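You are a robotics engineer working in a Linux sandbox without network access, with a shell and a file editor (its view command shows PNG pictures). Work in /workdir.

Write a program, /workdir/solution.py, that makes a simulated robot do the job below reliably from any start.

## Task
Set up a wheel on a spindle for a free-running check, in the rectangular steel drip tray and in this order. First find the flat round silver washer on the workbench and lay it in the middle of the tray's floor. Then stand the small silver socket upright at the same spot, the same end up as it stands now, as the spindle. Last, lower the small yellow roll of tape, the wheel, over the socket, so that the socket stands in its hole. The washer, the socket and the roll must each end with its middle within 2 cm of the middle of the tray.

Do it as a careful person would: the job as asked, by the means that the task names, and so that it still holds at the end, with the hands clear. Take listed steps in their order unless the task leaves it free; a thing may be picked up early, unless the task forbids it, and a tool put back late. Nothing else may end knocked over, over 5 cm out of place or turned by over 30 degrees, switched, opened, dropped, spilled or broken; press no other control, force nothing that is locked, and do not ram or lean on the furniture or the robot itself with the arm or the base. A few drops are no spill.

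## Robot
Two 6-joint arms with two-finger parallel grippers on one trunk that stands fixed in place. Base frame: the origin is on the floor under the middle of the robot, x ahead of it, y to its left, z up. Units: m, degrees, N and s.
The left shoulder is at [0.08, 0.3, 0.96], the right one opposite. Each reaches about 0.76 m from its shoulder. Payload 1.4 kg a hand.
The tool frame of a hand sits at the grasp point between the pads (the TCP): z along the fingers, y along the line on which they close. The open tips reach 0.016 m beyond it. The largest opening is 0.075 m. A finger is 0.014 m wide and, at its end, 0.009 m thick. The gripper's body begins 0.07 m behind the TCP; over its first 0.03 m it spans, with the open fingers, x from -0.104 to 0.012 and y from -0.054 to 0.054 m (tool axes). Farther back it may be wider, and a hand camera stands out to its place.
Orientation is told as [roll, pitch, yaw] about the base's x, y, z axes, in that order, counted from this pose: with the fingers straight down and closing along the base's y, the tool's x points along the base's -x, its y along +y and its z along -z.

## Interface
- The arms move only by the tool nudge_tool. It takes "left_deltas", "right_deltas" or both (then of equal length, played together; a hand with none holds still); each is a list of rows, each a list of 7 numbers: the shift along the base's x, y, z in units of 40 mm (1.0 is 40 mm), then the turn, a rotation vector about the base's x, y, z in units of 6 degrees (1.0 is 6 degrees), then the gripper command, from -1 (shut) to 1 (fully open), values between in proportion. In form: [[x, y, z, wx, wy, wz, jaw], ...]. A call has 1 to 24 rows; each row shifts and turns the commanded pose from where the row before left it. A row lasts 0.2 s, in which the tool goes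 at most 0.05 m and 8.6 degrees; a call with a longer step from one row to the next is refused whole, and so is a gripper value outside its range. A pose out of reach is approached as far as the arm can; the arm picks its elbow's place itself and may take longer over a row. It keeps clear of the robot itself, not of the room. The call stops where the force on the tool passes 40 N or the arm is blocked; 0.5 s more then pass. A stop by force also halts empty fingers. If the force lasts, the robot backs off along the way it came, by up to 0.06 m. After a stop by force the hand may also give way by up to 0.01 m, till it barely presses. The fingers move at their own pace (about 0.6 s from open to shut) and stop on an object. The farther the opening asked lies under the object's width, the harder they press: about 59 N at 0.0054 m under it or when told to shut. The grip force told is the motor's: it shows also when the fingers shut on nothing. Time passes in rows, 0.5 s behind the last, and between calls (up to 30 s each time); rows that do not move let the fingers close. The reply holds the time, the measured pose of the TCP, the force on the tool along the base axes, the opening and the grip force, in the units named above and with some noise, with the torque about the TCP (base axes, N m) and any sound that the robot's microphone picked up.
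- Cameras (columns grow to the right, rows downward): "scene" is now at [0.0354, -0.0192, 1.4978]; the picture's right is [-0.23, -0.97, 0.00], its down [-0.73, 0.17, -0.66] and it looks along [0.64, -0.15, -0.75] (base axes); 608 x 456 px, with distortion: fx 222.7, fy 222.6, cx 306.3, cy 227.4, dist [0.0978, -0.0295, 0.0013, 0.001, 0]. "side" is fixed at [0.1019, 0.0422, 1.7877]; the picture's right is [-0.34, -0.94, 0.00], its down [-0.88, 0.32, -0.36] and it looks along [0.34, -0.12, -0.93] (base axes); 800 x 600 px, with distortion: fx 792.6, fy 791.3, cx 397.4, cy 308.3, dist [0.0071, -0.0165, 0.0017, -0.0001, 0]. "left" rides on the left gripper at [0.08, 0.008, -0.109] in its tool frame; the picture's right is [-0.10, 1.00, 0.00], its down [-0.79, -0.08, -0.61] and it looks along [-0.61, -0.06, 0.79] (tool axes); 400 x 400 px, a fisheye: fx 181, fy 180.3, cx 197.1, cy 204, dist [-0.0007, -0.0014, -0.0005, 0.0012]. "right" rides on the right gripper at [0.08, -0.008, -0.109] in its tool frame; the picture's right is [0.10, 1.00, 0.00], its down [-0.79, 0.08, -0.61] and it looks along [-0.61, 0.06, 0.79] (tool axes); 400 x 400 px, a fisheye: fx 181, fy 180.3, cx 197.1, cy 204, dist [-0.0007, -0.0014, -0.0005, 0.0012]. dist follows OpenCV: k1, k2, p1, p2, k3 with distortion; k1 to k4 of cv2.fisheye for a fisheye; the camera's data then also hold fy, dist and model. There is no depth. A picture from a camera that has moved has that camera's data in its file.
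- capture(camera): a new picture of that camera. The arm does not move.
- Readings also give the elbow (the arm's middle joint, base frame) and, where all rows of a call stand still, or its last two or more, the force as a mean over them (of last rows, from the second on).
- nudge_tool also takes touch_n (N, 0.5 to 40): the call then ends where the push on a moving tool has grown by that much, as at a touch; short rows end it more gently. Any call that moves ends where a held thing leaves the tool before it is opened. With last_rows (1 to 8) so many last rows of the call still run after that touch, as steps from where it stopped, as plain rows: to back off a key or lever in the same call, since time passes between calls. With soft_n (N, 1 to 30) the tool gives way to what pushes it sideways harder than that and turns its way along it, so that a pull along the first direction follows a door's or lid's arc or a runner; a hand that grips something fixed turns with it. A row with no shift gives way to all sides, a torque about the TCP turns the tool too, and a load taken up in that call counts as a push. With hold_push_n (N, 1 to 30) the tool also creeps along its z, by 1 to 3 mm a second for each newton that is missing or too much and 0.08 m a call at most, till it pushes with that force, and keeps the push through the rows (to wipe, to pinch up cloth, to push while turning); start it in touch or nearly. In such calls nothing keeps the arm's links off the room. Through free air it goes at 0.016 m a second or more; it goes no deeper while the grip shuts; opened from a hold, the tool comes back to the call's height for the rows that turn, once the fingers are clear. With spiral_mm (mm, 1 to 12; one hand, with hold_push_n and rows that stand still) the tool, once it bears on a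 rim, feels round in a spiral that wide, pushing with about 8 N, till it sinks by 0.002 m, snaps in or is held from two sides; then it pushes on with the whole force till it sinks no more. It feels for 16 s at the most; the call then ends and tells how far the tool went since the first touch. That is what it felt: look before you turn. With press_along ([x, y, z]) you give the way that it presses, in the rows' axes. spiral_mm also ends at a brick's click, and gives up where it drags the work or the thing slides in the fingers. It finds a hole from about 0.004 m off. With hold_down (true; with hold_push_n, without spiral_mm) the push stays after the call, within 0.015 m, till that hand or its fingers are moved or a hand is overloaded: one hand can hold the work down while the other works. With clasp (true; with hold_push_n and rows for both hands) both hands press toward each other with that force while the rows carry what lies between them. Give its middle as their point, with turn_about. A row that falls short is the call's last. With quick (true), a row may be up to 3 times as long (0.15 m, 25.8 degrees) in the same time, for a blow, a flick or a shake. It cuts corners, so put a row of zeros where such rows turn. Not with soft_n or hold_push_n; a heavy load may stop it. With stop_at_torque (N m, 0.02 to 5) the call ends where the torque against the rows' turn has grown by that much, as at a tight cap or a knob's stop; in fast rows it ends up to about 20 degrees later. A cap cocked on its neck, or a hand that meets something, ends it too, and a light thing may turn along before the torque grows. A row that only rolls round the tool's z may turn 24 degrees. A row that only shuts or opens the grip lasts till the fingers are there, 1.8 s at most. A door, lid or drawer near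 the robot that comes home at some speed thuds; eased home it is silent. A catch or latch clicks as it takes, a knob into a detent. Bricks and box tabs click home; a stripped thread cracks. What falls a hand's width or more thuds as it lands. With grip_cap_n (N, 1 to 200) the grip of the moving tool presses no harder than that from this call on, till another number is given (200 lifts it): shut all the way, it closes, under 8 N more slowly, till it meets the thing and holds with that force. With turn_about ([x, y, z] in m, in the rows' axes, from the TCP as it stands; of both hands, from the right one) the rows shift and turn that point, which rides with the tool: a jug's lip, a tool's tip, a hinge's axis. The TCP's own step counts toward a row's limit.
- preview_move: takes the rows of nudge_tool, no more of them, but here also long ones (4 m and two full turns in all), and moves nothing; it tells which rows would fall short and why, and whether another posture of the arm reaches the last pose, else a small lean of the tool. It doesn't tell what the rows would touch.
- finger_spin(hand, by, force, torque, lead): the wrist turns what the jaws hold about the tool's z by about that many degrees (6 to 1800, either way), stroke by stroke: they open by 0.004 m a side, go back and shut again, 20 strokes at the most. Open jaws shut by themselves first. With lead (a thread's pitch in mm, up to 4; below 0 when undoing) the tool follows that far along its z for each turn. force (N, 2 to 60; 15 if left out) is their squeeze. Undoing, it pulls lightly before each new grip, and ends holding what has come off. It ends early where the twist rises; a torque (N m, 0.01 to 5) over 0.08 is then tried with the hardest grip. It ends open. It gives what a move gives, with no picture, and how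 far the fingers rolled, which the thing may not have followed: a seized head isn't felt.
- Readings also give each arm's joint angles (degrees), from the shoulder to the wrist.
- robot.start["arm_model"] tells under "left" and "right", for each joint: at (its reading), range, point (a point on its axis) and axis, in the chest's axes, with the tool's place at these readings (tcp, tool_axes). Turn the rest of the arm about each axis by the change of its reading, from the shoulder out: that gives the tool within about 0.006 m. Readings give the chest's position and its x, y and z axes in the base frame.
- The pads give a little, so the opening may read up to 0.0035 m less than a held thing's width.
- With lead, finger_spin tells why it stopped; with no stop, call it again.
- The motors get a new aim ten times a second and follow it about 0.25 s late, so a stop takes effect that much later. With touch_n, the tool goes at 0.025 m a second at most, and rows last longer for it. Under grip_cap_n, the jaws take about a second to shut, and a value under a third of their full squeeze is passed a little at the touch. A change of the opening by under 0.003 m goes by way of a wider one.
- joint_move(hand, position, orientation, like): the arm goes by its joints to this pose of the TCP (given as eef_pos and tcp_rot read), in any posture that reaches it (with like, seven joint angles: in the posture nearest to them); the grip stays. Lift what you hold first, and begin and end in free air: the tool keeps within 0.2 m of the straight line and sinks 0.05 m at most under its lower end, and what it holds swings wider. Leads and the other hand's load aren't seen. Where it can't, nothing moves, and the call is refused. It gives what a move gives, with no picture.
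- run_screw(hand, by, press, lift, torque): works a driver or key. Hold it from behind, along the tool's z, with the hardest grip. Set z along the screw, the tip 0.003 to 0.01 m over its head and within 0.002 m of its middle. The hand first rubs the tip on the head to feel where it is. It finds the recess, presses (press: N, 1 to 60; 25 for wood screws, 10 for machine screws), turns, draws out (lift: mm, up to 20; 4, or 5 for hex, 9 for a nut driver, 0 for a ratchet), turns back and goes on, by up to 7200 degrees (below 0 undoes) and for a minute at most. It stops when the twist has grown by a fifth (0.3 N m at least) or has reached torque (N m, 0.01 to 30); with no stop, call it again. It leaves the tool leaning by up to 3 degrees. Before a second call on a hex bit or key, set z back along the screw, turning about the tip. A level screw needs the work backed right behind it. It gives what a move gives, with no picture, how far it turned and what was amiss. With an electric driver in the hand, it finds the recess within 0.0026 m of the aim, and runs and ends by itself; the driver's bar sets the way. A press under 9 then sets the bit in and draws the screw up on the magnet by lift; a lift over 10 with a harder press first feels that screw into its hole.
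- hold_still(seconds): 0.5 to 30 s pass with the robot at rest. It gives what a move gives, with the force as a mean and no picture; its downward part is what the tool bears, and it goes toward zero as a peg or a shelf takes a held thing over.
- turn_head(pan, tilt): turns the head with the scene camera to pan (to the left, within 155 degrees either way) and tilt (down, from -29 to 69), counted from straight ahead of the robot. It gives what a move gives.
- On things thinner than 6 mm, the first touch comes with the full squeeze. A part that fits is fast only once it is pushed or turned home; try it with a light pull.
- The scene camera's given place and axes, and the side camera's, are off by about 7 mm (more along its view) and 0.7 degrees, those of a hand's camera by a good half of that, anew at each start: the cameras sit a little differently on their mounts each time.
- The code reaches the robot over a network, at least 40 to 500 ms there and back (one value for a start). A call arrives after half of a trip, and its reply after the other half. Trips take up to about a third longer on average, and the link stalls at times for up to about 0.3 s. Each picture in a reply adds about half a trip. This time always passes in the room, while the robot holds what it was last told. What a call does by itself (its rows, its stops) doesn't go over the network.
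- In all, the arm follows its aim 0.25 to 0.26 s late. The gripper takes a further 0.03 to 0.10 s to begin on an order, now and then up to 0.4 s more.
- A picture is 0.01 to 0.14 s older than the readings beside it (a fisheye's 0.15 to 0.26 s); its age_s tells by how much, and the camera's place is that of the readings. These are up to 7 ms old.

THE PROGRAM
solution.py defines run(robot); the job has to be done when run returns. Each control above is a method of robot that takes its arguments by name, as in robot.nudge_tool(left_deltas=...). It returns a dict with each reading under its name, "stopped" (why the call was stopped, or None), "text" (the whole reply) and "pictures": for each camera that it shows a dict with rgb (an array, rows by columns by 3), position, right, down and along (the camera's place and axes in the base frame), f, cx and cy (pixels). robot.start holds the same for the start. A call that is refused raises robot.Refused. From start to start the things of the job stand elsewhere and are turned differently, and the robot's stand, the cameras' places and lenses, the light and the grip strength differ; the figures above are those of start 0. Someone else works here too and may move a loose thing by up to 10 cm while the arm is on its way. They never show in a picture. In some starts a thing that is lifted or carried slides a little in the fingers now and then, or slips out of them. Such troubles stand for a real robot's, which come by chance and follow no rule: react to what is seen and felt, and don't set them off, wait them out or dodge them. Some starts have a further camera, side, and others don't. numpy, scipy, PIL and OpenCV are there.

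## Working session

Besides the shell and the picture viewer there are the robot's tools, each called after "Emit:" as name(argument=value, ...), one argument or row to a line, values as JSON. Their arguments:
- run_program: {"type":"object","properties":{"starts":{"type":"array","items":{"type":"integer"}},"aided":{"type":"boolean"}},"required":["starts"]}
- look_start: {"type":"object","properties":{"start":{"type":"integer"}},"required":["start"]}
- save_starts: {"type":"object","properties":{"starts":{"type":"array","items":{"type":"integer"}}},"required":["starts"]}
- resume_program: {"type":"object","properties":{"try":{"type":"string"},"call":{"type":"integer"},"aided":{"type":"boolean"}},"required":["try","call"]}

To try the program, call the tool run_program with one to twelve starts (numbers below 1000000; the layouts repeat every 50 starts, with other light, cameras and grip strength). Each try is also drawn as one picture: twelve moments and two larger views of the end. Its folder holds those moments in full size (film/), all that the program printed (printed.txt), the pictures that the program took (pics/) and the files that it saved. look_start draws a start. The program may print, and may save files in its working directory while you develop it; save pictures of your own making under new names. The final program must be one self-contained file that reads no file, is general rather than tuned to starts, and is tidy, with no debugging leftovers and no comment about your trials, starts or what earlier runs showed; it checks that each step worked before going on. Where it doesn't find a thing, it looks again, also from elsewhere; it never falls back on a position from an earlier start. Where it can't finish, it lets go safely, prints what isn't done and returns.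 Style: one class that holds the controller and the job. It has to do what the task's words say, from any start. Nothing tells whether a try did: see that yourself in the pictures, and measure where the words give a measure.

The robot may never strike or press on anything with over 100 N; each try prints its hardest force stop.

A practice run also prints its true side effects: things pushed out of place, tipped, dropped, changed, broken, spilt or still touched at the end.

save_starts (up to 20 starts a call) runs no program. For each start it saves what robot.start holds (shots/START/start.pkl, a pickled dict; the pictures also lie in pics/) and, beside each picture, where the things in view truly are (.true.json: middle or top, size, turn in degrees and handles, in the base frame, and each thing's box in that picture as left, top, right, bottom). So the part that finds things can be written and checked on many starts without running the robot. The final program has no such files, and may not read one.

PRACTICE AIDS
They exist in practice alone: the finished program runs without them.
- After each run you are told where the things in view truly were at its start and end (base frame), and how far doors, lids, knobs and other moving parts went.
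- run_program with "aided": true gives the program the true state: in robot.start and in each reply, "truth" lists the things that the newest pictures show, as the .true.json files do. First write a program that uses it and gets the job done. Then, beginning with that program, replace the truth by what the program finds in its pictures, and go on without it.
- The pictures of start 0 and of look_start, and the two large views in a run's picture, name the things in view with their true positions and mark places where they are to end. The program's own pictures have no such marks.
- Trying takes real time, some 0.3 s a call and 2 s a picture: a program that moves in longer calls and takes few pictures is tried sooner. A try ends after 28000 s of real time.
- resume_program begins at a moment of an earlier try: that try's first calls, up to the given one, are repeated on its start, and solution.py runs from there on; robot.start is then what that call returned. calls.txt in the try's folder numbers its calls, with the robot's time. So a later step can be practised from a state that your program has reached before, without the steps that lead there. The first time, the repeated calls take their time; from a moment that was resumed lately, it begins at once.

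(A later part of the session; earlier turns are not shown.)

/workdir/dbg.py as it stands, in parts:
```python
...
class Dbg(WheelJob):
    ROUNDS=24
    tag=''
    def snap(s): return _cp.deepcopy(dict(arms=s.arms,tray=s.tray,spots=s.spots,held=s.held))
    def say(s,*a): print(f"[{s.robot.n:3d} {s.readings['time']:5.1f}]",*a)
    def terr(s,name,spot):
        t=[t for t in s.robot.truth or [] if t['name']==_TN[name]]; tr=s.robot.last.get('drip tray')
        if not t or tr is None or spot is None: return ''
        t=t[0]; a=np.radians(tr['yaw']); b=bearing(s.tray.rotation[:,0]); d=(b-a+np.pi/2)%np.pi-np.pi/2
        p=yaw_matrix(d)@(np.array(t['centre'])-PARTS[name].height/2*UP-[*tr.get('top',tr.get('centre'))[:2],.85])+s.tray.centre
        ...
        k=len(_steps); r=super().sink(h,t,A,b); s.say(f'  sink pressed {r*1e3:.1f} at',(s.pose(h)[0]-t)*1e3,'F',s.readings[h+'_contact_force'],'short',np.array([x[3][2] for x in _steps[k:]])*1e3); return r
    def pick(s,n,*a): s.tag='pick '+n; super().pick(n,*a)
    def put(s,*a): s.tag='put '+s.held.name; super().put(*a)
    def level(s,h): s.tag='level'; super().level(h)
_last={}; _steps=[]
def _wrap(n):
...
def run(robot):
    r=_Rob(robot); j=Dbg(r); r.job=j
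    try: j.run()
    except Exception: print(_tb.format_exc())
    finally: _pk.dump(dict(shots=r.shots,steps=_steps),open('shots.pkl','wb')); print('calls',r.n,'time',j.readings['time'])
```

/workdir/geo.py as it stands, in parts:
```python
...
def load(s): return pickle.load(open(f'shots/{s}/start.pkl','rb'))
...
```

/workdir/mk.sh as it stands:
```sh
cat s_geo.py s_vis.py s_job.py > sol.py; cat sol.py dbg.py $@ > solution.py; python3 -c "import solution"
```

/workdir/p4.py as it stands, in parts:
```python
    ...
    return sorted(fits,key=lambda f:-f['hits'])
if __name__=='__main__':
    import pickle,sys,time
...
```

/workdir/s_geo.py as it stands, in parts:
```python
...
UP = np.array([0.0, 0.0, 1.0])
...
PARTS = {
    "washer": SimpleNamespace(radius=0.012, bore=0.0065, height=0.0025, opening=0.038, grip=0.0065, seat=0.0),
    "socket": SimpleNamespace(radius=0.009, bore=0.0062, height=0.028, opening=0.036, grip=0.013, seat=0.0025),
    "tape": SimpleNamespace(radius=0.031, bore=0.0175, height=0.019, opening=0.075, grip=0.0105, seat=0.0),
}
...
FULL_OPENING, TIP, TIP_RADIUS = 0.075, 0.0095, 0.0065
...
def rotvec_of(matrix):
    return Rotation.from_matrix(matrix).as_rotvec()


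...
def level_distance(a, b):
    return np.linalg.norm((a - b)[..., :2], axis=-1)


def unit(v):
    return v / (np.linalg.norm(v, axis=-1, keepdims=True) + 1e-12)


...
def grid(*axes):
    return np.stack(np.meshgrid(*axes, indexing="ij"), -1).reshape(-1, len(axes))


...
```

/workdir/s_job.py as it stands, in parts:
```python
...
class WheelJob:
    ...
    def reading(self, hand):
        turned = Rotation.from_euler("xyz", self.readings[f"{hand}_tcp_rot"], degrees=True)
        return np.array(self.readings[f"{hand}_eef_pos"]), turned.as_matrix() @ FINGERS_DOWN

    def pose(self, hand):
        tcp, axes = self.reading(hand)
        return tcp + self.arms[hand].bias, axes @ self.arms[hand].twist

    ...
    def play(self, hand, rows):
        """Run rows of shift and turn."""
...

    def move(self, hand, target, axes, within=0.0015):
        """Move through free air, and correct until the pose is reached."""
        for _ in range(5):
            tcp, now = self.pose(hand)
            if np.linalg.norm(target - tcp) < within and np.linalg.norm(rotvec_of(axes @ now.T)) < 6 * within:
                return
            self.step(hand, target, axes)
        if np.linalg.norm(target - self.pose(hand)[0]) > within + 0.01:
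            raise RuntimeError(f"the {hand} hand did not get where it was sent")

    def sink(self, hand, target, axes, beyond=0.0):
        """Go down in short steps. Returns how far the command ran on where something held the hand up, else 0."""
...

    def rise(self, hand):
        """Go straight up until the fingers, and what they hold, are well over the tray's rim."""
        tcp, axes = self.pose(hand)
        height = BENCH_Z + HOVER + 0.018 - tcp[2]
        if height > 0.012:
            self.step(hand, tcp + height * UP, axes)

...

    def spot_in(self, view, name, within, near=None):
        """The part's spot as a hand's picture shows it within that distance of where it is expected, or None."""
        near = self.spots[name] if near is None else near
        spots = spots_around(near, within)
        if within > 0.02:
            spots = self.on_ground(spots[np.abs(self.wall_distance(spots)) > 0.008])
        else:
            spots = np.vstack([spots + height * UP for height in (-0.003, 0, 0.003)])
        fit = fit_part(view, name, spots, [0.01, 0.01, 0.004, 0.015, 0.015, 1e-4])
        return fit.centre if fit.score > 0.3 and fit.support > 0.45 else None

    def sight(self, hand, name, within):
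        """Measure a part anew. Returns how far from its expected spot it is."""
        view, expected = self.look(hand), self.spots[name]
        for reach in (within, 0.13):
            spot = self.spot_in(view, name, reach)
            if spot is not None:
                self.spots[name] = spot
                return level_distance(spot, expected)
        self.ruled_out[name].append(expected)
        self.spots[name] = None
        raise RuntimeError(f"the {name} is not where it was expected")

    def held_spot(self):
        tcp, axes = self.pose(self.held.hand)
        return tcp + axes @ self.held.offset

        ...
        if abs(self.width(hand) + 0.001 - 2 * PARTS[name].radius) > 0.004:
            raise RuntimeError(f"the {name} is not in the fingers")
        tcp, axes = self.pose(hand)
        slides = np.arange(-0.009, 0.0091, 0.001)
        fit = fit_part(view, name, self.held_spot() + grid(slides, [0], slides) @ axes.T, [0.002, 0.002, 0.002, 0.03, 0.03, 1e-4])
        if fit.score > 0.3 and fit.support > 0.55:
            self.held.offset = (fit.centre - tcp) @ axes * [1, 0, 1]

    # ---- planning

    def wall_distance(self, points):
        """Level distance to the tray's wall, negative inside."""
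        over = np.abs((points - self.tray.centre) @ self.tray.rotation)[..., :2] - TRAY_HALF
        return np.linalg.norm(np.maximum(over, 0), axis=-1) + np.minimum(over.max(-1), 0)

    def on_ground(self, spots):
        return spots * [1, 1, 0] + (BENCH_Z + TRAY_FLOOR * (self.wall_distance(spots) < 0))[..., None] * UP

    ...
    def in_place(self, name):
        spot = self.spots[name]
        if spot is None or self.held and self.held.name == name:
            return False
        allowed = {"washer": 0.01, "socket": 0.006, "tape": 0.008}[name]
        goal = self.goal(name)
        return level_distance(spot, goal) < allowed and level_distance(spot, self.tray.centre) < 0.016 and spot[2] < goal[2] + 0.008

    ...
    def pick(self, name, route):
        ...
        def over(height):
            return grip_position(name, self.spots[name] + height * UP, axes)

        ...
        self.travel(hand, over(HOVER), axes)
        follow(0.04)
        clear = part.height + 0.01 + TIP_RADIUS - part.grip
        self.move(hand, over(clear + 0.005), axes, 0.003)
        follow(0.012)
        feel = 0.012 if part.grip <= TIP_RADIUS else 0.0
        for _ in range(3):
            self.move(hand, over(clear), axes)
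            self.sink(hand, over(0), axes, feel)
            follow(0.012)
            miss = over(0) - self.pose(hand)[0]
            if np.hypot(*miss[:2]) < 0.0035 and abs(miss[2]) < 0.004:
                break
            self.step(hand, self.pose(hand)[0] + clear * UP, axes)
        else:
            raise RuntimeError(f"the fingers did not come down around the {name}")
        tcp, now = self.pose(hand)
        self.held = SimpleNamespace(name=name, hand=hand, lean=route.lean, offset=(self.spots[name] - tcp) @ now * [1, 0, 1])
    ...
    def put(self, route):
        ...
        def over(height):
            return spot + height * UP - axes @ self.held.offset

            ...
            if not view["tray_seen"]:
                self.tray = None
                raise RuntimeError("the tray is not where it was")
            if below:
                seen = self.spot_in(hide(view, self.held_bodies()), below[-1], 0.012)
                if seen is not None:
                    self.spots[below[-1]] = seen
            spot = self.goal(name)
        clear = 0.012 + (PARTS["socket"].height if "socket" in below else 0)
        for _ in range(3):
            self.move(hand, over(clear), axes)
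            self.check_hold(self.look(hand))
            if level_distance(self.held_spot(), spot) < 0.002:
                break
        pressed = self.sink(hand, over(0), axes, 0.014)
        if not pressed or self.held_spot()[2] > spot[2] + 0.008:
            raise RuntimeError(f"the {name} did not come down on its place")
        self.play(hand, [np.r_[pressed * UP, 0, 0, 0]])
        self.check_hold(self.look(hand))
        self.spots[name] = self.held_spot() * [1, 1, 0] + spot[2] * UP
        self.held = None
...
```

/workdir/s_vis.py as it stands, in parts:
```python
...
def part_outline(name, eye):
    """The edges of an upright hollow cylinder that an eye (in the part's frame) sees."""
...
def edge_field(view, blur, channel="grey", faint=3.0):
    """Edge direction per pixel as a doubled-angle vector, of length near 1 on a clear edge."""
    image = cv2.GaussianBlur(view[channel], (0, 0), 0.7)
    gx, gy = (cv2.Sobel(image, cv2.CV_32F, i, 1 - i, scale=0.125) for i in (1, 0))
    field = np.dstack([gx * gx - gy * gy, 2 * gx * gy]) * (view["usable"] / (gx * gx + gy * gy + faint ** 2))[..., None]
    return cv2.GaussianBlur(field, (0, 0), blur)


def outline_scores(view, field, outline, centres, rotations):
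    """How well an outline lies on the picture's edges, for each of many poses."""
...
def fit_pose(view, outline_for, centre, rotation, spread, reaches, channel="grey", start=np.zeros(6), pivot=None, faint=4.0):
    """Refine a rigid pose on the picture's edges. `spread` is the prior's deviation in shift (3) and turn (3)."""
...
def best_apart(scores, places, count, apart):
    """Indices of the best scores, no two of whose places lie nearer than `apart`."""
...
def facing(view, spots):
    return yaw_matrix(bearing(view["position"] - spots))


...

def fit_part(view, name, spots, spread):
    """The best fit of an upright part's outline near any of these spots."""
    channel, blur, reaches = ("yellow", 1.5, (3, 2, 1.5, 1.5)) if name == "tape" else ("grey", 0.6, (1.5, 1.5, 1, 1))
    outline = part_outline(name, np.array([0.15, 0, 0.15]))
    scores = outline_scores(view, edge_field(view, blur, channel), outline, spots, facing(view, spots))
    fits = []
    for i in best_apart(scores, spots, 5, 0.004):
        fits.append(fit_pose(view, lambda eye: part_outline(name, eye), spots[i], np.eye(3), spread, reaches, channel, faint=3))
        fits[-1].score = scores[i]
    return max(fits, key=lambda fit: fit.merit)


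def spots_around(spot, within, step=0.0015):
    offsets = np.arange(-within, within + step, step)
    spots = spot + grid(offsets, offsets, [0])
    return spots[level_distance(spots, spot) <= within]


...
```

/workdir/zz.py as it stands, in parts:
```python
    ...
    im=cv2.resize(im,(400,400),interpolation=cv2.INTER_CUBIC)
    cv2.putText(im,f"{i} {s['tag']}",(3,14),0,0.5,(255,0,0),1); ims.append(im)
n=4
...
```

View /workdir/runs/007_start10/film.png

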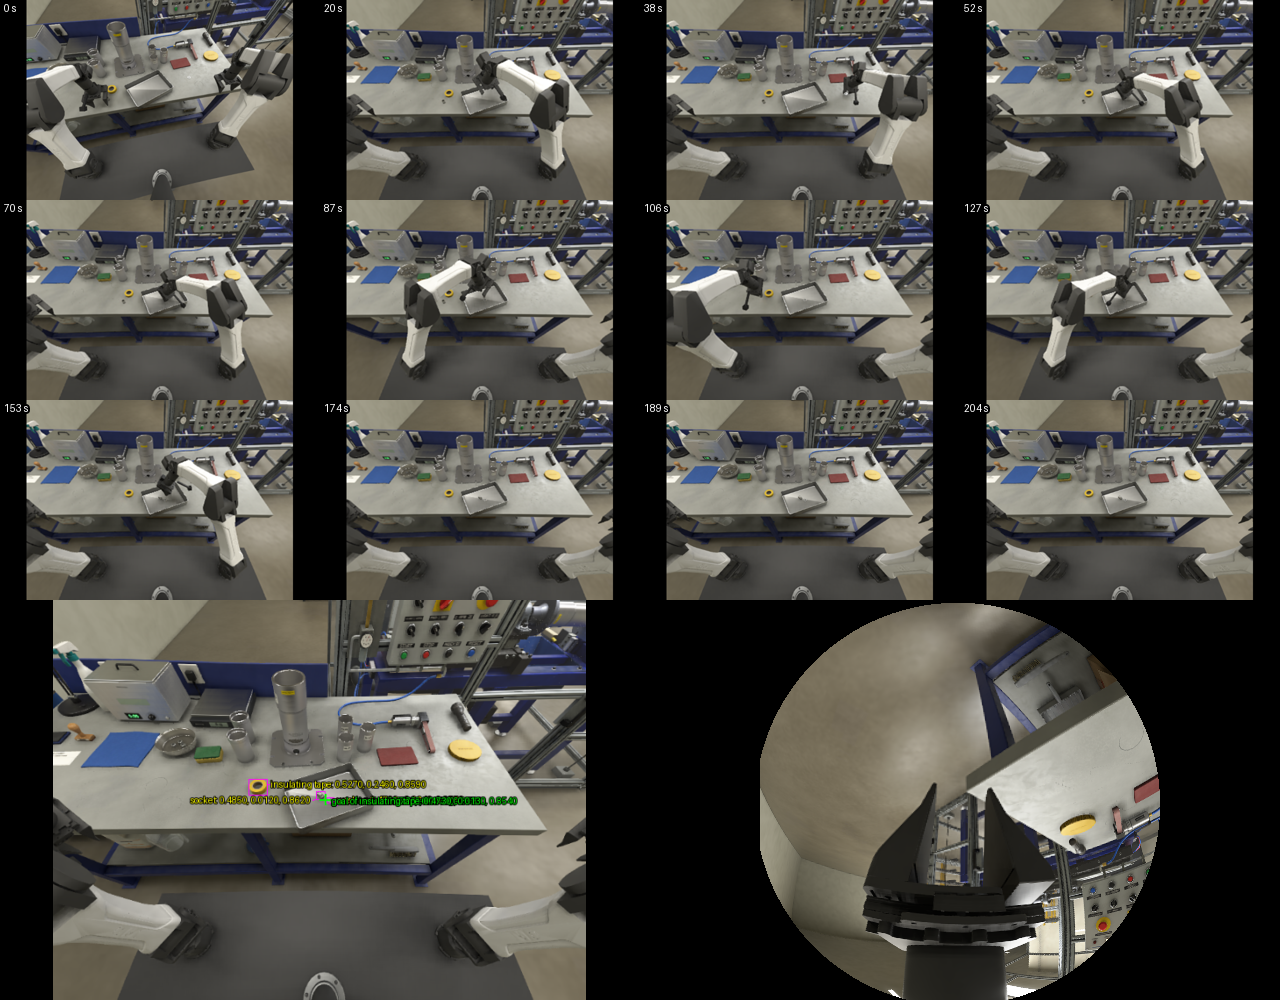

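```bash
cd /workdir && cat > sv.py <<'EOF'
# sv.py run half ids... : crops around the fingertips (or id:cx:cy)
import pickle,sys,cv2,numpy as np,glob
def shots(r): return pickle.load(open(glob.glob(f'runs/{r}*/shots.pkl')[0],'rb'))
if __name__=='__main__':
    sh=shots(sys.argv[1])['shots']; h=int(sys.argv[2]); ims=[]; S=320
    for a in sys.argv[3:]:
        i,cx,cy=(list(map(int,a.split(':')))+[198,200 if h>150 else 175])[:3]; s=sh[i]
        im=cv2.resize(cv2.getRectSubPix(s['pic']['rgb'],(2*h,2*h),(cx-.5,cy-.5)),(S,S),interpolation=cv2.INTER_CUBIC)
        cv2.putText(im,f"{i} {s['tag']}",(3,14),0,0.5,(255,0,0),1); ims.append(im)
    n=min(5,len(ims))
    while len(ims)%n: ims.append(ims[0]*0)
    cv2.imwrite('v/a.png',np.vstack([np.hstack(ims[i:i+n]) for i in range(0,len(ims),n)])[...,::-1])
EOF
python3 sv.py 007 60 4 5 6 7 8 10 11:198:130 17:198:150 21 22:198:140; python3 -c "
from sv import *
np.set_printoptions(precision=1,suppress=True,linewidth=220,sign=' ',floatmode='fixed')
for n,h,d,e,w,F,t in shots('007')['steps'][:72]: print(n,h[0],t[:6],'want',d*1e3,'err',e*1e3,np.degrees(w),F)
"
```

```text
1 l survey want [  0.0   0.0  57.8] err [ 0.7  0.6 -1.8] [-0.0  0.3  0.1] [0.9, 0.1, -1.4]
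2 l survey want [-146.7  267.1   48.8] err [ 0.7 -0.9  3.8] [ 0.9  0.2  0.0] [-2.0, -3.1, -2.3]
3 r survey want [  0.0   0.0  57.2] err [ 0.3 -0.5 -1.6] [ 0.1  0.2 -0.1] [1.2, 0.1, -1.8]
4 r survey want [-98.3 -58.2  48.6] err [ 2.0 -1.6  2.4] [-0.2  0.2  0.2] [2.7, -2.2, 1.0]
7 r level want [201.7 533.2 -22.4] err [ 0.5 -1.8  1.3] [ 0.1 -0.1 -0.8] [0.4, 0.2, 1.4]
10 r pick w want [  73.1 -300.6  -35.9] err [-3.6  0.6  5.3] [-0.3 -0.7  0.0] [-4.9, -0.1, -0.8]
11 r pick w want [ 3.6 -0.6 -5.3] err [ 1.5 -0.6  0.7] [-0.2 -0.3 -0.1] [-6.2, 0.4, -0.8]
13 r pick w want [  1.5   7.6 -58.1] err [ 3.1 -0.0  1.0] [ 0.2 -0.4  0.1] [0.2, 0.2, 1.8]
14 r pick w want [-3.1  0.0 -1.0] err [-0.1  0.3 -0.4] [ 0.2  0.2  0.1] [3.8, -0.1, -0.1]
16 r pick w want [-3.5  2.0 -0.8] err [-1.3  0.2 -4.1] [-0.1  0.9  0.2] [7.0, -0.8, -0.4]
17 r pick w want [ 1.3 -0.2  4.1] err [-0.9 -0.6 -0.8] [ 0.1  0.1 -0.1] [0.9, 0.5, -1.2]
18 r pick w want [ 0.9  0.6 -5.9] err [ 0.6  0.1  2.0] [-0.0 -0.5 -0.0] [1.3, -0.6, 2.3]
19 r pick w want [-0.6 -0.1 -3.9] err [-0.4 -0.1 -1.4] [ 0.0  0.2 -0.0] [-2.3, 0.4, 0.9]
20 r pick w want [ 0.4  0.1 -3.0] err [ 0.2 -0.2  1.7] [ 0.0  0.0 -0.0] [-1.1, -0.3, 2.9]
21 r pick w want [-0.2  0.2 -3.0] err [ 0.2 -0.6  2.8] [ 0.0 -0.1 -0.1] [2.2, 0.1, 6.0]
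22 r pick w want [-0.2  0.6 -3.0] err [ 0.3 -0.3  2.8] [-0.1 -0.1 -0.1] [2.6, -0.5, 8.7]
25 r pick w want [  0.0   0.0  73.7] err [-4.4  1.1 -9.4] [ 0.2  1.9  0.1] [-0.1, 0.1, -1.6]
27 r put wa want [-64.0 305.5  14.2] err [-0.9  2.5  1.2] [ 0.1  0.5  0.2] [-5.3, -3.9, -2.0]
29 r put wa want [  1.6  -2.1 -63.7] err [ 0.8  2.1 -0.4] [-0.3  0.5  0.1] [0.1, 0.2, 1.6]
30 r put wa want [-0.8 -2.1  0.4] err [ -2.4  -1.7 -10.1] [-0.5  1.0 -0.1] [4.1, 2.6, -0.8]
31 r put wa want [  2.4   1.7  10.1] err [-2.1 -0.0 -4.4] [-0.2  0.4  0.0] [5.6, 2.9, -2.0]
32 r put wa want [ 2.1  0.0  4.4] err [-0.9 -0.4  0.1] [ 0.1  0.1 -0.1] [0.1, 0.4, -1.6]
34 r put wa want [ 2.0 -1.1  0.1] err [ 2.3  2.3  2.7] [ 0.4 -0.5  0.3] [4.0, 3.3, 0.1]
35 r put wa want [-2.3 -2.3 -2.7] err [-1.2 -1.2  1.2] [-0.2  0.1  0.0] [1.3, -0.1, -0.2]
36 r put wa want [ 1.2  1.2 -1.2] err [-1.0 -0.3  1.2] [-0.2  0.1 -0.0] [-3.4, -2.3, -1.1]
37 r put wa want [ 1.0  0.3 -1.2] err [ 1.7  0.6  1.9] [ 0.2 -0.4 -0.0] [-2.2, -1.2, -0.2]
38 r put wa want [-1.7 -0.6 -1.9] err [ 1.3  1.1  1.6] [ 0.2 -0.4  0.1] [-3.4, -1.3, 0.3]
40 r put wa want [-6.9 -6.8  1.3] err [ 0.5  0.5 -0.7] [ 0.2 -0.3 -0.1] [4.7, 3.4, 0.7]
42 r put wa want [-3.2 -5.4 -3.9] err [ 0.9 -0.1 -0.7] [-0.2 -0.3 -0.2] [4.3, 2.7, 0.3]
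43 r put wa want [-0.9  0.1 -3.0] err [ 1.3  0.4  0.3] [ 0.5 -0.3  0.2] [-2.6, -1.2, 0.1]
44 r put wa want [-1.3 -0.4 -3.0] err [-0.1  0.8  1.2] [ 0.3 -0.0  0.3] [-2.6, -1.7, 1.2]
45 r put wa want [ 0.1 -0.8 -3.0] err [ 1.3  1.1  1.0] [ 0.3 -0.3  0.1] [-0.5, -0.3, 1.4]
46 r put wa want [-1.3 -1.1 -3.0] err [ 0.9  0.8  1.6] [ 0.3 -0.3  0.1] [-0.2, -0.4, 1.7]
47 r put wa want [-0.9 -0.8 -3.0] err [ 0.8  0.7  1.0] [ 0.1 -0.1  0.1] [-3.8, -2.3, 1.0]
48 r put wa want [-0.8 -0.7 -3.0] err [ 1.7  0.9  2.9] [ 0.2 -0.4 -0.1] [-0.7, -0.3, 2.6]
49 r put wa want [-1.7 -0.9 -3.0] err [ 4.3  2.3  2.6] [ 0.6 -0.9 -0.2] [1.4, 0.7, 4.2]
53 r put wa want [  0.0   0.0  71.3] err [-3.1 -2.6  1.7] [-0.6  0.9 -0.1] [-4.1, -2.1, -2.2]
55 r level want [-215.1 -531.5   45.4] err [-0.9 -2.7  4.2] [-0.5 -0.0 -0.3] [-1.5, 3.7, -2.6]
56 l level want [ 188.3 -559.9  -25.3] err [ 2.0  2.6  0.8] [-0.6  0.0  0.5] [-4.9, 4.6, -2.9]
59 l pick s want [  6.5 249.0 -22.7] err [-0.9  3.0  1.3] [-0.1  0.3 -0.0] [3.0, -0.9, 0.8]
61 l pick s want [ -0.4   6.2 -40.3] err [ 1.4  0.3 -1.5] [-0.2  0.2  0.2] [3.2, -0.7, 2.2]
63 l pick s want [-3.2  0.1 -3.9] err [ 0.1 -0.6 -1.8] [ 0.1  0.3 -0.3] [4.2, -0.2, 0.4]
64 l pick s want [-0.1  0.6  1.8] err [-0.2 -0.1 -0.6] [ 0.0 -0.0  0.0] [3.4, -0.5, 0.0]
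65 l pick s want [ 0.2  0.1 -9.0] err [-0.2  0.6 -1.3] [-0.0 -0.0  0.1] [0.3, 0.9, 2.4]
66 l pick s want [ 0.2 -0.6 -9.0] err [-0.2 -0.1 -1.5] [-0.0  0.1 -0.0] [-1.1, 0.3, 1.2]
67 l pick s want [ 0.2  0.1 -5.1] err [ 0.1 -0.3 -0.8] [-0.0  0.1 -0.0] [0.1, 0.1, 1.3]
68 l pick s want [-0.1  0.3 -3.0] err [-0.6 -0.2 -0.3] [-0.0  0.1 -0.0] [-1.9, -0.2, 2.4]
71 l pick s want [  0.0   0.0  70.5] err [ 1.8 -0.3 -0.3] [ 0.0  0.0  0.0] [1.1, 0.1, -3.5]
73 l put so want [  21.7 -289.2    9.2] err [ 5.3  0.4  5.2] [-0.4 -0.7  0.4] [-5.2, 4.0, -3.1]
74 l put so want [-5.3 -0.4 -5.2] err [ 0.4  1.1  0.0] [ 0.3  0.3  0.0] [3.8, -3.0, 1.1]
76 l put so want [ -2.7   2.1 -58.5] err [-2.4 -0.1 -2.2] [ 0.1  0.2 -0.3] [1.3, -0.6, -1.5]
77 l put so want [ 2.4  0.1  2.2] err [-1.1  0.9 -2.5] [ 0.0  0.2 -0.1] [-3.6, 2.1, -2.4]
78 l put so want [ 1.1 -0.9  2.5] err [-0.0 -1.0  2.5] [-0.1 -0.1 -0.2] [-4.5, 3.0, -1.5]
79 l put so want [ 0.0  1.0 -2.5] err [ 0.8 -0.6  1.2] [-0.2 -0.2 -0.1] [-0.7, -0.9, 1.5]
80 l put so want [-0.8  0.6 -1.2] err [-1.8  1.0 -2.5] [ 0.2  0.3 -0.1] [1.4, -1.6, 1.1]
82 l put so want [ 4.3 -1.1  1.7] err [-0.4 -0.7 -0.4] [ 0.2  0.2 -0.0] [1.4, -1.2, -0.1]
84 l put so want [-2.0  4.0  2.5] err [-0.3 -1.6 -3.4] [ 0.4  0.4 -0.1] [5.5, -4.2, -0.8]
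85 l put so want [ 0.3  1.6  3.4] err [ 0.2  2.6  0.2] [-0.0  0.0  0.1] [6.9, -4.9, 0.0]
86 l put so want [-0.2 -2.6 -0.2] err [-0.3  1.4 -1.2] [-0.1 -0.1 -0.0] [0.2, 0.0, 0.1]
87 l put so want [ 0.3 -1.4  1.2] err [-0.9  0.8 -1.0] [-0.1 -0.1 -0.1] [-0.5, 2.2, -0.6]
88 l put so want [ 0.9 -0.8  1.0] err [ 1.9 -1.2  5.3] [-0.2 -0.2  0.1] [-5.4, 4.7, -0.8]
90 l put so want [-2.0 -0.0 -9.0] err [ 0.7  0.5  2.7] [-0.2 -0.2  0.1] [-5.0, 4.2, -0.6]
91 l put so want [-0.7 -0.5 -6.1] err [-0.2 -0.1  1.3] [ 0.1  0.0  0.1] [-0.3, 1.1, 0.8]
92 l put so want [ 0.2  0.1 -3.7] err [ 0.1 -0.4 -0.3] [ 0.0 -0.0  0.1] [-3.4, 2.8, 0.1]
93 l put so want [-0.1  0.4 -3.0] err [-0.2  0.1 -0.6] [ 0.0 -0.0  0.1] [0.2, -1.3, 2.2]
94 l put so want [ 0.2 -0.1 -3.0] err [ 1.9 -0.3  2.6] [-0.4 -0.2 -0.0] [-0.2, -0.6, 2.6]
95 l put so want [-1.9  0.3 -3.0] err [ 1.0 -1.5  3.1] [-0.3 -0.3 -0.1] [0.0, 1.2, 3.1]
99 l put so want [  0.0   0.0  65.3] err [-1.9  1.0 -1.8] [ 0.6  0.8 -0.1] [-1.0, 1.0, -2.0]
102 l pick w want [-221.9  583.1   47.9] err [-2.9 -0.3  8.0] [ 0.6 -0.2  0.0] [1.4, 0.3, 0.6]
103 r pick w want [228.7 533.9 -58.6] err [ 3.0 -4.7  0.1] [-1.6 -0.2 -0.2] [-7.6, -4.1, -2.6]
104 r pick w want [-3.0  4.7 -0.1] err [ 1.2  1.2 -0.6] [-0.1  0.2  0.3] [1.8, -0.9, 0.5]
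107 r pick s want [-229.4 -530.6   54.0] err [-0.3  2.0 -1.0] [-0.5 -0.5  0.0] [-2.0, 2.7, -0.9]
```

View /workdir/v/a.png

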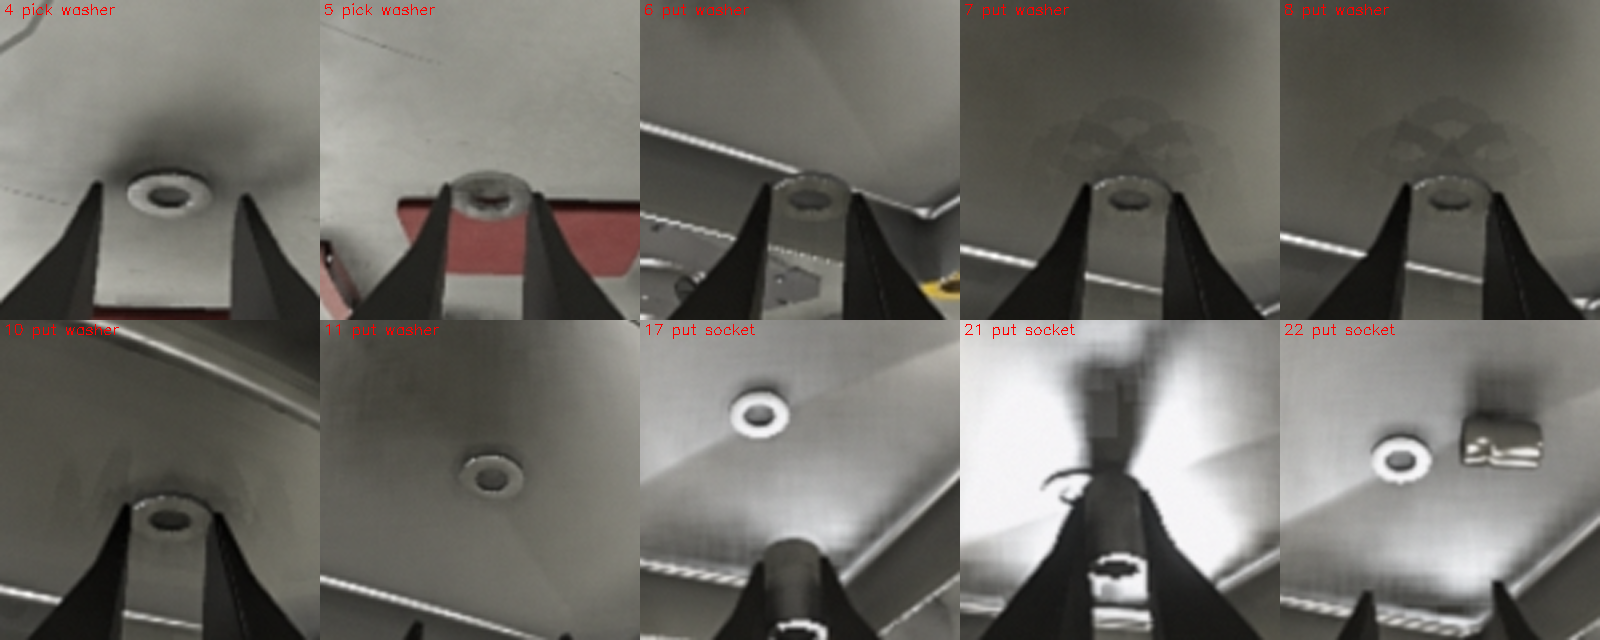

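```bash
cd /workdir && python3 - <<'EOF'
import re
s=open('s_vis.py').read()
a=s.index('def fit_part'); b=s.index('def spots_around')
s=s[:a]+'''def fit_part(view, name, expected, spread, spots):
    """The best fit of an upright part's outline, begun from the most promising of these spots."""
    channel, blur, reaches = ("yellow", 1.5, (3, 2, 1.5, 1.5)) if name == "tape" else ("grey", 0.6, (1.5, 1.5, 1, 1))
    outline = part_outline(name, np.array([0.15, 0, 0.15]))
    scores = outline_scores(view, edge_field(view, blur, channel), outline, spots, facing(view, spots))
    fits = []
    for i in best_apart(scores, spots, 5, 0.004):
        fits.append(fit_pose(view, lambda eye: part_outline(name, eye), expected(spots[i]), np.eye(3), spread, reaches, channel,
                             start=[*(spots[i] - expected(spots[i])), 0, 0, 0], faint=3))
        fits[-1].score = scores[i]
    return max(fits, key=lambda fit: fit.merit)


'''+s[b:]
open('s_vis.py','w').write(s)
s=open('s_geo.py').read()
s=s.replace("grip=0.0065, seat=0.0)","grip=0.0065, seat=0.0, ranging=0.0)").replace("seat=0.0025)","seat=0.0025, ranging=0.3)").replace("grip=0.0105, seat=0.0)","grip=0.0105, seat=0.0, ranging=0.7)")
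open('s_geo.py','w').write(s)
s=open('s_job.py').read()
a=s.index('    def spot_in'); b=s.index('    def sight')
s=s[:a]+'''    def spot_in(self, view, name, within):
        """The part's spot as a hand's picture shows it within that distance of where it is expected, or None."""
        stacked = self.spots["washer"] is not None and level_distance(self.spots[name], self.spots["washer"]) < 0.012
        seat = PARTS[name].seat * stacked * UP
        spots = spots_around(self.spots[name], within)
        spots = self.on_ground(spots[np.abs(self.wall_distance(spots)) > 0.008]) + seat
        if within < 0.02:
            spots = np.vstack([spots + height * UP for height in (-0.003, 0, 0.003)])
        doubt = 0.0005 + PARTS[name].ranging * (0.001 if view["tray_seen"] else 0.004)
        fit = fit_part(view, name, lambda spot: self.on_ground(spot) + seat, [0.01, 0.01, doubt, 0.015, 0.015, 1e-4], spots)
        return fit.centre if fit.score > 0.3 and fit.support > 0.45 else None

'''+s[b:]
a=s.index('        tcp, axes = self.pose(hand)\n        slides'); b=s.index('    # ---- planning')
s=s[:a]+'''        axes, spot = self.pose(hand)[1], self.held_spot()
        slides = np.arange(-0.009, 0.0091, 0.001)
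        fit = fit_part(view, name, lambda _: spot, [0.003, 0.003, 0.003, 0.03, 0.03, 1e-4], spot + grid(slides, [0], slides) @ axes.T)
        if fit.score > 0.3 and fit.support > 0.55:
            slide, ray = fit.centre - spot, unit(spot - view["position"])
            slide -= (1 - PARTS[name].ranging) * (slide @ ray) * ray
            self.held.offset = self.held.offset + slide @ axes * [1, 0, 1]

'''+s[b:]
s=s.replace('''            self.sink(hand, over(0), axes, feel)
''','''            if self.sink(hand, over(0), axes, feel) and feel:
                self.touch_down(hand)
''')
s=s.replace('''    def rise(self, hand):''','''    def touch_down(self, hand):
        """The fingertips rest on the bench or the tray's floor, which tells the hand's true height."""
        tcp, axes = self.pose(hand)
        tips = tcp + TIP * axes[:, 2] - TIP_RADIUS * UP
        error = tips - self.on_ground(tips)
        if abs(error[2]) > 0.012:
            raise RuntimeError(f"the {hand} hand met something on its way down")
        self.arms[hand].bias = self.arms[hand].bias - error

    def rise(self, hand):''')
s=s.replace('{"washer": 0.01,','{"washer": 0.013,').replace("self.tray.centre) < 0.016","self.tray.centre) < 0.017")
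s=s.replace('''            if np.linalg.norm(target - tcp) < within and np.linalg.norm(rotvec_of(axes @ now.T)) < 6 * within:''','''            if np.linalg.norm((target - tcp) * [1, 1, 0.4]) < within and np.linalg.norm(rotvec_of(axes @ now.T)) < 6 * within:''').replace("def move(self, hand, target, axes, within=0.0015)","def move(self, hand, target, axes, within=0.002)")
s=s.replace("clear = 0.012 + (","clear = 0.016 + (").replace("spot) < 0.002:","spot) < 0.003:")
open('s_job.py','w').write(s)
s=open('dbg.py').read()
s=s.replace("    def pick(s,n,*a)","""    def play(s,h,rows):
        b=s.reading(h)
        try: super().play(h,rows)
        finally: _plays.append((s.robot.n,h,np.array(rows),b,s.reading(h),s.readings[h+'_contact_force'],s.readings[h+'_torque'],s.readings['stopped'],s.tag))
    def touch_down(s,h):
        b=s.arms[h].bias[2]; super().touch_down(h); s.say(f'  touch: bias z by {(s.arms[h].bias[2]-b)*1e3:.1f}')
    def pick(s,n,*a)""").replace("_steps=[]","_steps=[]; _plays=[]").replace("steps=_steps","steps=_steps,plays=_plays").replace("ROUNDS=24","ROUNDS=16")
s=s.replace("finally: _pk.dump","finally: open('log.txt','w').write('\\n'.join(_log)); _pk.dump").replace("""def say(s,*a): print(f"[{s.robot.n:3d} {s.readings['time']:5.1f}]",*a)""","""def say(s,*a): _log.append(' '.join(map(str,(f"[{s.robot.n:3d} {s.readings['time']:5.1f}]",)+a)))""")
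s=s.replace("_last={};","_log=[]; _print=print\ndef print(*a): _print(*a); _log.append(' '.join(map(str,a)))\n_last={};")
open('dbg.py','w').write(s)
EOF
sh mk.sh
```

```text
(no output)
```

Emit:
run_program(
  starts=[10,0,15,19],
  aided=true,
)

```text
start 10: the program ran to its end; ended at 176 s after 126 calls; force stops 0; side effects: none; picture: runs/008_start10/film.png
truly, at the start (base frame, m): washer middle [0.533, -0.33, 0.851], turned -69.0 degrees; drip tray top [0.473, -0.013, 0.854], turned -68.0 degrees; socket middle [0.449, 0.269, 0.864], turned 103.0 degrees; insulating tape middle [0.527, 0.246, 0.859], turned 119.0 degrees; filter bowl middle [0.69, 0.325, 0.91], turned -90.0 degrees; drip tray middle [0.473, -0.013, 0.875], turned -68.0 degrees; sponge middle [0.69, 0.47, 0.866]; dust cap middle [0.72, -0.58, 0.858], turned -90.0 degrees; filter bowl middle [0.8, 0.34, 0.91], turned -90.0 degrees; filter housing middle [0.755, 0.115, 0.995], turned -86.0 degrees; scouring pad middle [0.695, -0.305, 0.855]; nut middle [0.742, 0.59, 0.868], turned -50.0 degrees
truly, at the end (base frame, m): washer middle [0.48, -0.016, 0.855], turned -3.0 degrees; drip tray top [0.473, -0.013, 0.854], turned -68.0 degrees; socket middle [0.478, -0.014, 0.871], turned 83.0 degrees; insulating tape middle [0.477, -0.014, 0.863], turned 89.0 degrees
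truly, parts that move: sander trigger turns from 0 (shut) to 6 (open) degrees: -0 at the start, -0 to -0 on the way, -0 at the end
Setback: the washer is not in the fingers.
Setback: the washer lies elsewhere, so the move is planned anew.
calls 126 time 175.7

start 0: the program ran to its end; ended at 133 s after 97 calls; force stops 0; side effects: none; picture: runs/008_start0/film.png
truly, at the start (base frame, m): washer middle [0.5, -0.319, 0.851], turned 8.0 degrees; drip tray top [0.472, -0.105, 0.854], turned 83.0 degrees; socket middle [0.573, 0.161, 0.864], turned 10.0 degrees; insulating tape middle [0.457, 0.182, 0.859], turned -55.0 degrees; drip tray middle [0.472, -0.105, 0.875], turned 83.0 degrees; sponge middle [0.69, 0.37, 0.866]; filter bowl middle [0.69, 0.225, 0.91], turned -90.0 degrees; metal sleeve middle [0.69, -0.185, 0.905], turned -78.0 degrees; scouring pad middle [0.695, -0.405, 0.855]; filter bowl middle [0.8, 0.24, 0.91], turned -90.0 degrees; steel parts dish middle [0.75, 0.51, 0.871], turned -90.0 degrees; metal sleeve middle [0.75, -0.275, 0.905], turned -88.0 degrees
truly, at the end (base frame, m): washer middle [0.477, -0.109, 0.855], turned 38.0 degrees; drip tray top [0.472, -0.105, 0.854], turned 83.0 degrees; socket middle [0.476, -0.11, 0.871], turned 51.0 degrees; insulating tape middle [0.475, -0.108, 0.863], turned -64.0 degrees
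truly, parts that move: sander trigger turns from 0 (shut) to 6 (open) degrees: -0 at the start, -0 to -0 on the way, -0 at the end; tare key slides from 0 (shut) to 2 (open) mm: -0 at the start, -0 to -0 on the way, -0 at the end
calls 97 time 133.4

start 15: the program ran to its end; ended at 193 s after 127 calls; force stops 0; side effects: none; picture: runs/008_start15/film.png
truly, at the start (base frame, m): washer middle [0.444, -0.385, 0.851], turned 148.0 degrees; drip tray top [0.425, -0.095, 0.854], turned 178.0 degrees; socket middle [0.494, 0.28, 0.864], turned -59.0 degrees; insulating tape middle [0.501, 0.122, 0.859], turned -141.0 degrees; filter bowl middle [0.64, 0.325, 0.91], turned -90.0 degrees; sponge middle [0.64, 0.47, 0.866]; dust cap middle [0.67, -0.58, 0.858], turned -90.0 degrees; filter bowl middle [0.75, 0.34, 0.91], turned -90.0 degrees; filter housing middle [0.705, 0.115, 0.995], turned -86.0 degrees; scouring pad middle [0.645, -0.305, 0.855]; drip tray middle [0.425, -0.095, 0.875], turned 178.0 degrees; steel parts dish middle [0.7, 0.61, 0.871], turned -90.0 degrees; tare key middle [0.83, 0.395, 0.872], slid to -0.0 (shut 0.0, open 0.002)
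truly, at the end (base frame, m): washer middle [0.434, -0.098, 0.855], turned -167.0 degrees; drip tray top [0.425, -0.095, 0.854], turned 178.0 degrees; socket middle [0.432, -0.09, 0.871], turned -136.0 degrees; insulating tape middle [0.431, -0.096, 0.863], turned 170.0 degrees; sponge middle [0.64, 0.47, 0.866]; dust cap middle [0.67, -0.58, 0.858], turned -90.0 degrees
truly, parts that move: tare key slides from 0 (shut) to 2 (open) mm: -0 at the start, -0 to -0 on the way, -0 at the end; sander trigger turns from 0 (shut) to 6 (open) degrees: -0 at the start, -0 to -0 on the way, -0 at the end
calls 127 time 192.9

start 19: the program ran to its end; ended at 170 s after 116 calls; force stops 0; side effects: none; picture: runs/008_start19/film.png
truly, at the start (base frame, m): washer middle [0.454, -0.307, 0.851], turned -64.0 degrees; drip tray top [0.436, -0.038, 0.854], turned -97.0 degrees; socket middle [0.525, 0.231, 0.864], turned 67.0 degrees; insulating tape middle [0.363, 0.233, 0.859], turned -174.0 degrees; filter bowl middle [0.64, 0.325, 0.91], turned -90.0 degrees; scouring pad middle [0.645, -0.305, 0.855]; drip tray middle [0.436, -0.038, 0.875], turned -97.0 degrees; sponge middle [0.64, 0.47, 0.866]; metal sleeve middle [0.64, -0.085, 0.905], turned -78.0 degrees; metal sleeve middle [0.7, -0.175, 0.905], turned -88.0 degrees; filter bowl middle [0.75, 0.34, 0.91], turned -90.0 degrees; filter housing middle [0.705, 0.115, 0.995], turned -86.0 degrees; dust cap middle [0.67, -0.58, 0.858], turned -90.0 degrees; metal sleeve middle [0.755, -0.09, 0.905], turned -98.0 degrees; steel parts dish middle [0.7, 0.61, 0.871], turned -90.0 degrees; belt sander middle [0.769, -0.382, 0.868], turned -90.0 degrees
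truly, at the end (base frame, m): washer middle [0.435, -0.033, 0.855], turned -39.0 degrees; drip tray top [0.436, -0.038, 0.854], turned -97.0 degrees; socket middle [0.435, -0.032, 0.871], turned 31.0 degrees; insulating tape middle [0.433, -0.031, 0.863], turned 157.0 degrees; sponge middle [0.64, 0.47, 0.866]
truly, parts that move: sander trigger turns from 0 (shut) to 6 (open) degrees: -0 at the start, -0 to -0 on the way, -0 at the end
calls 116 time 170.4
```

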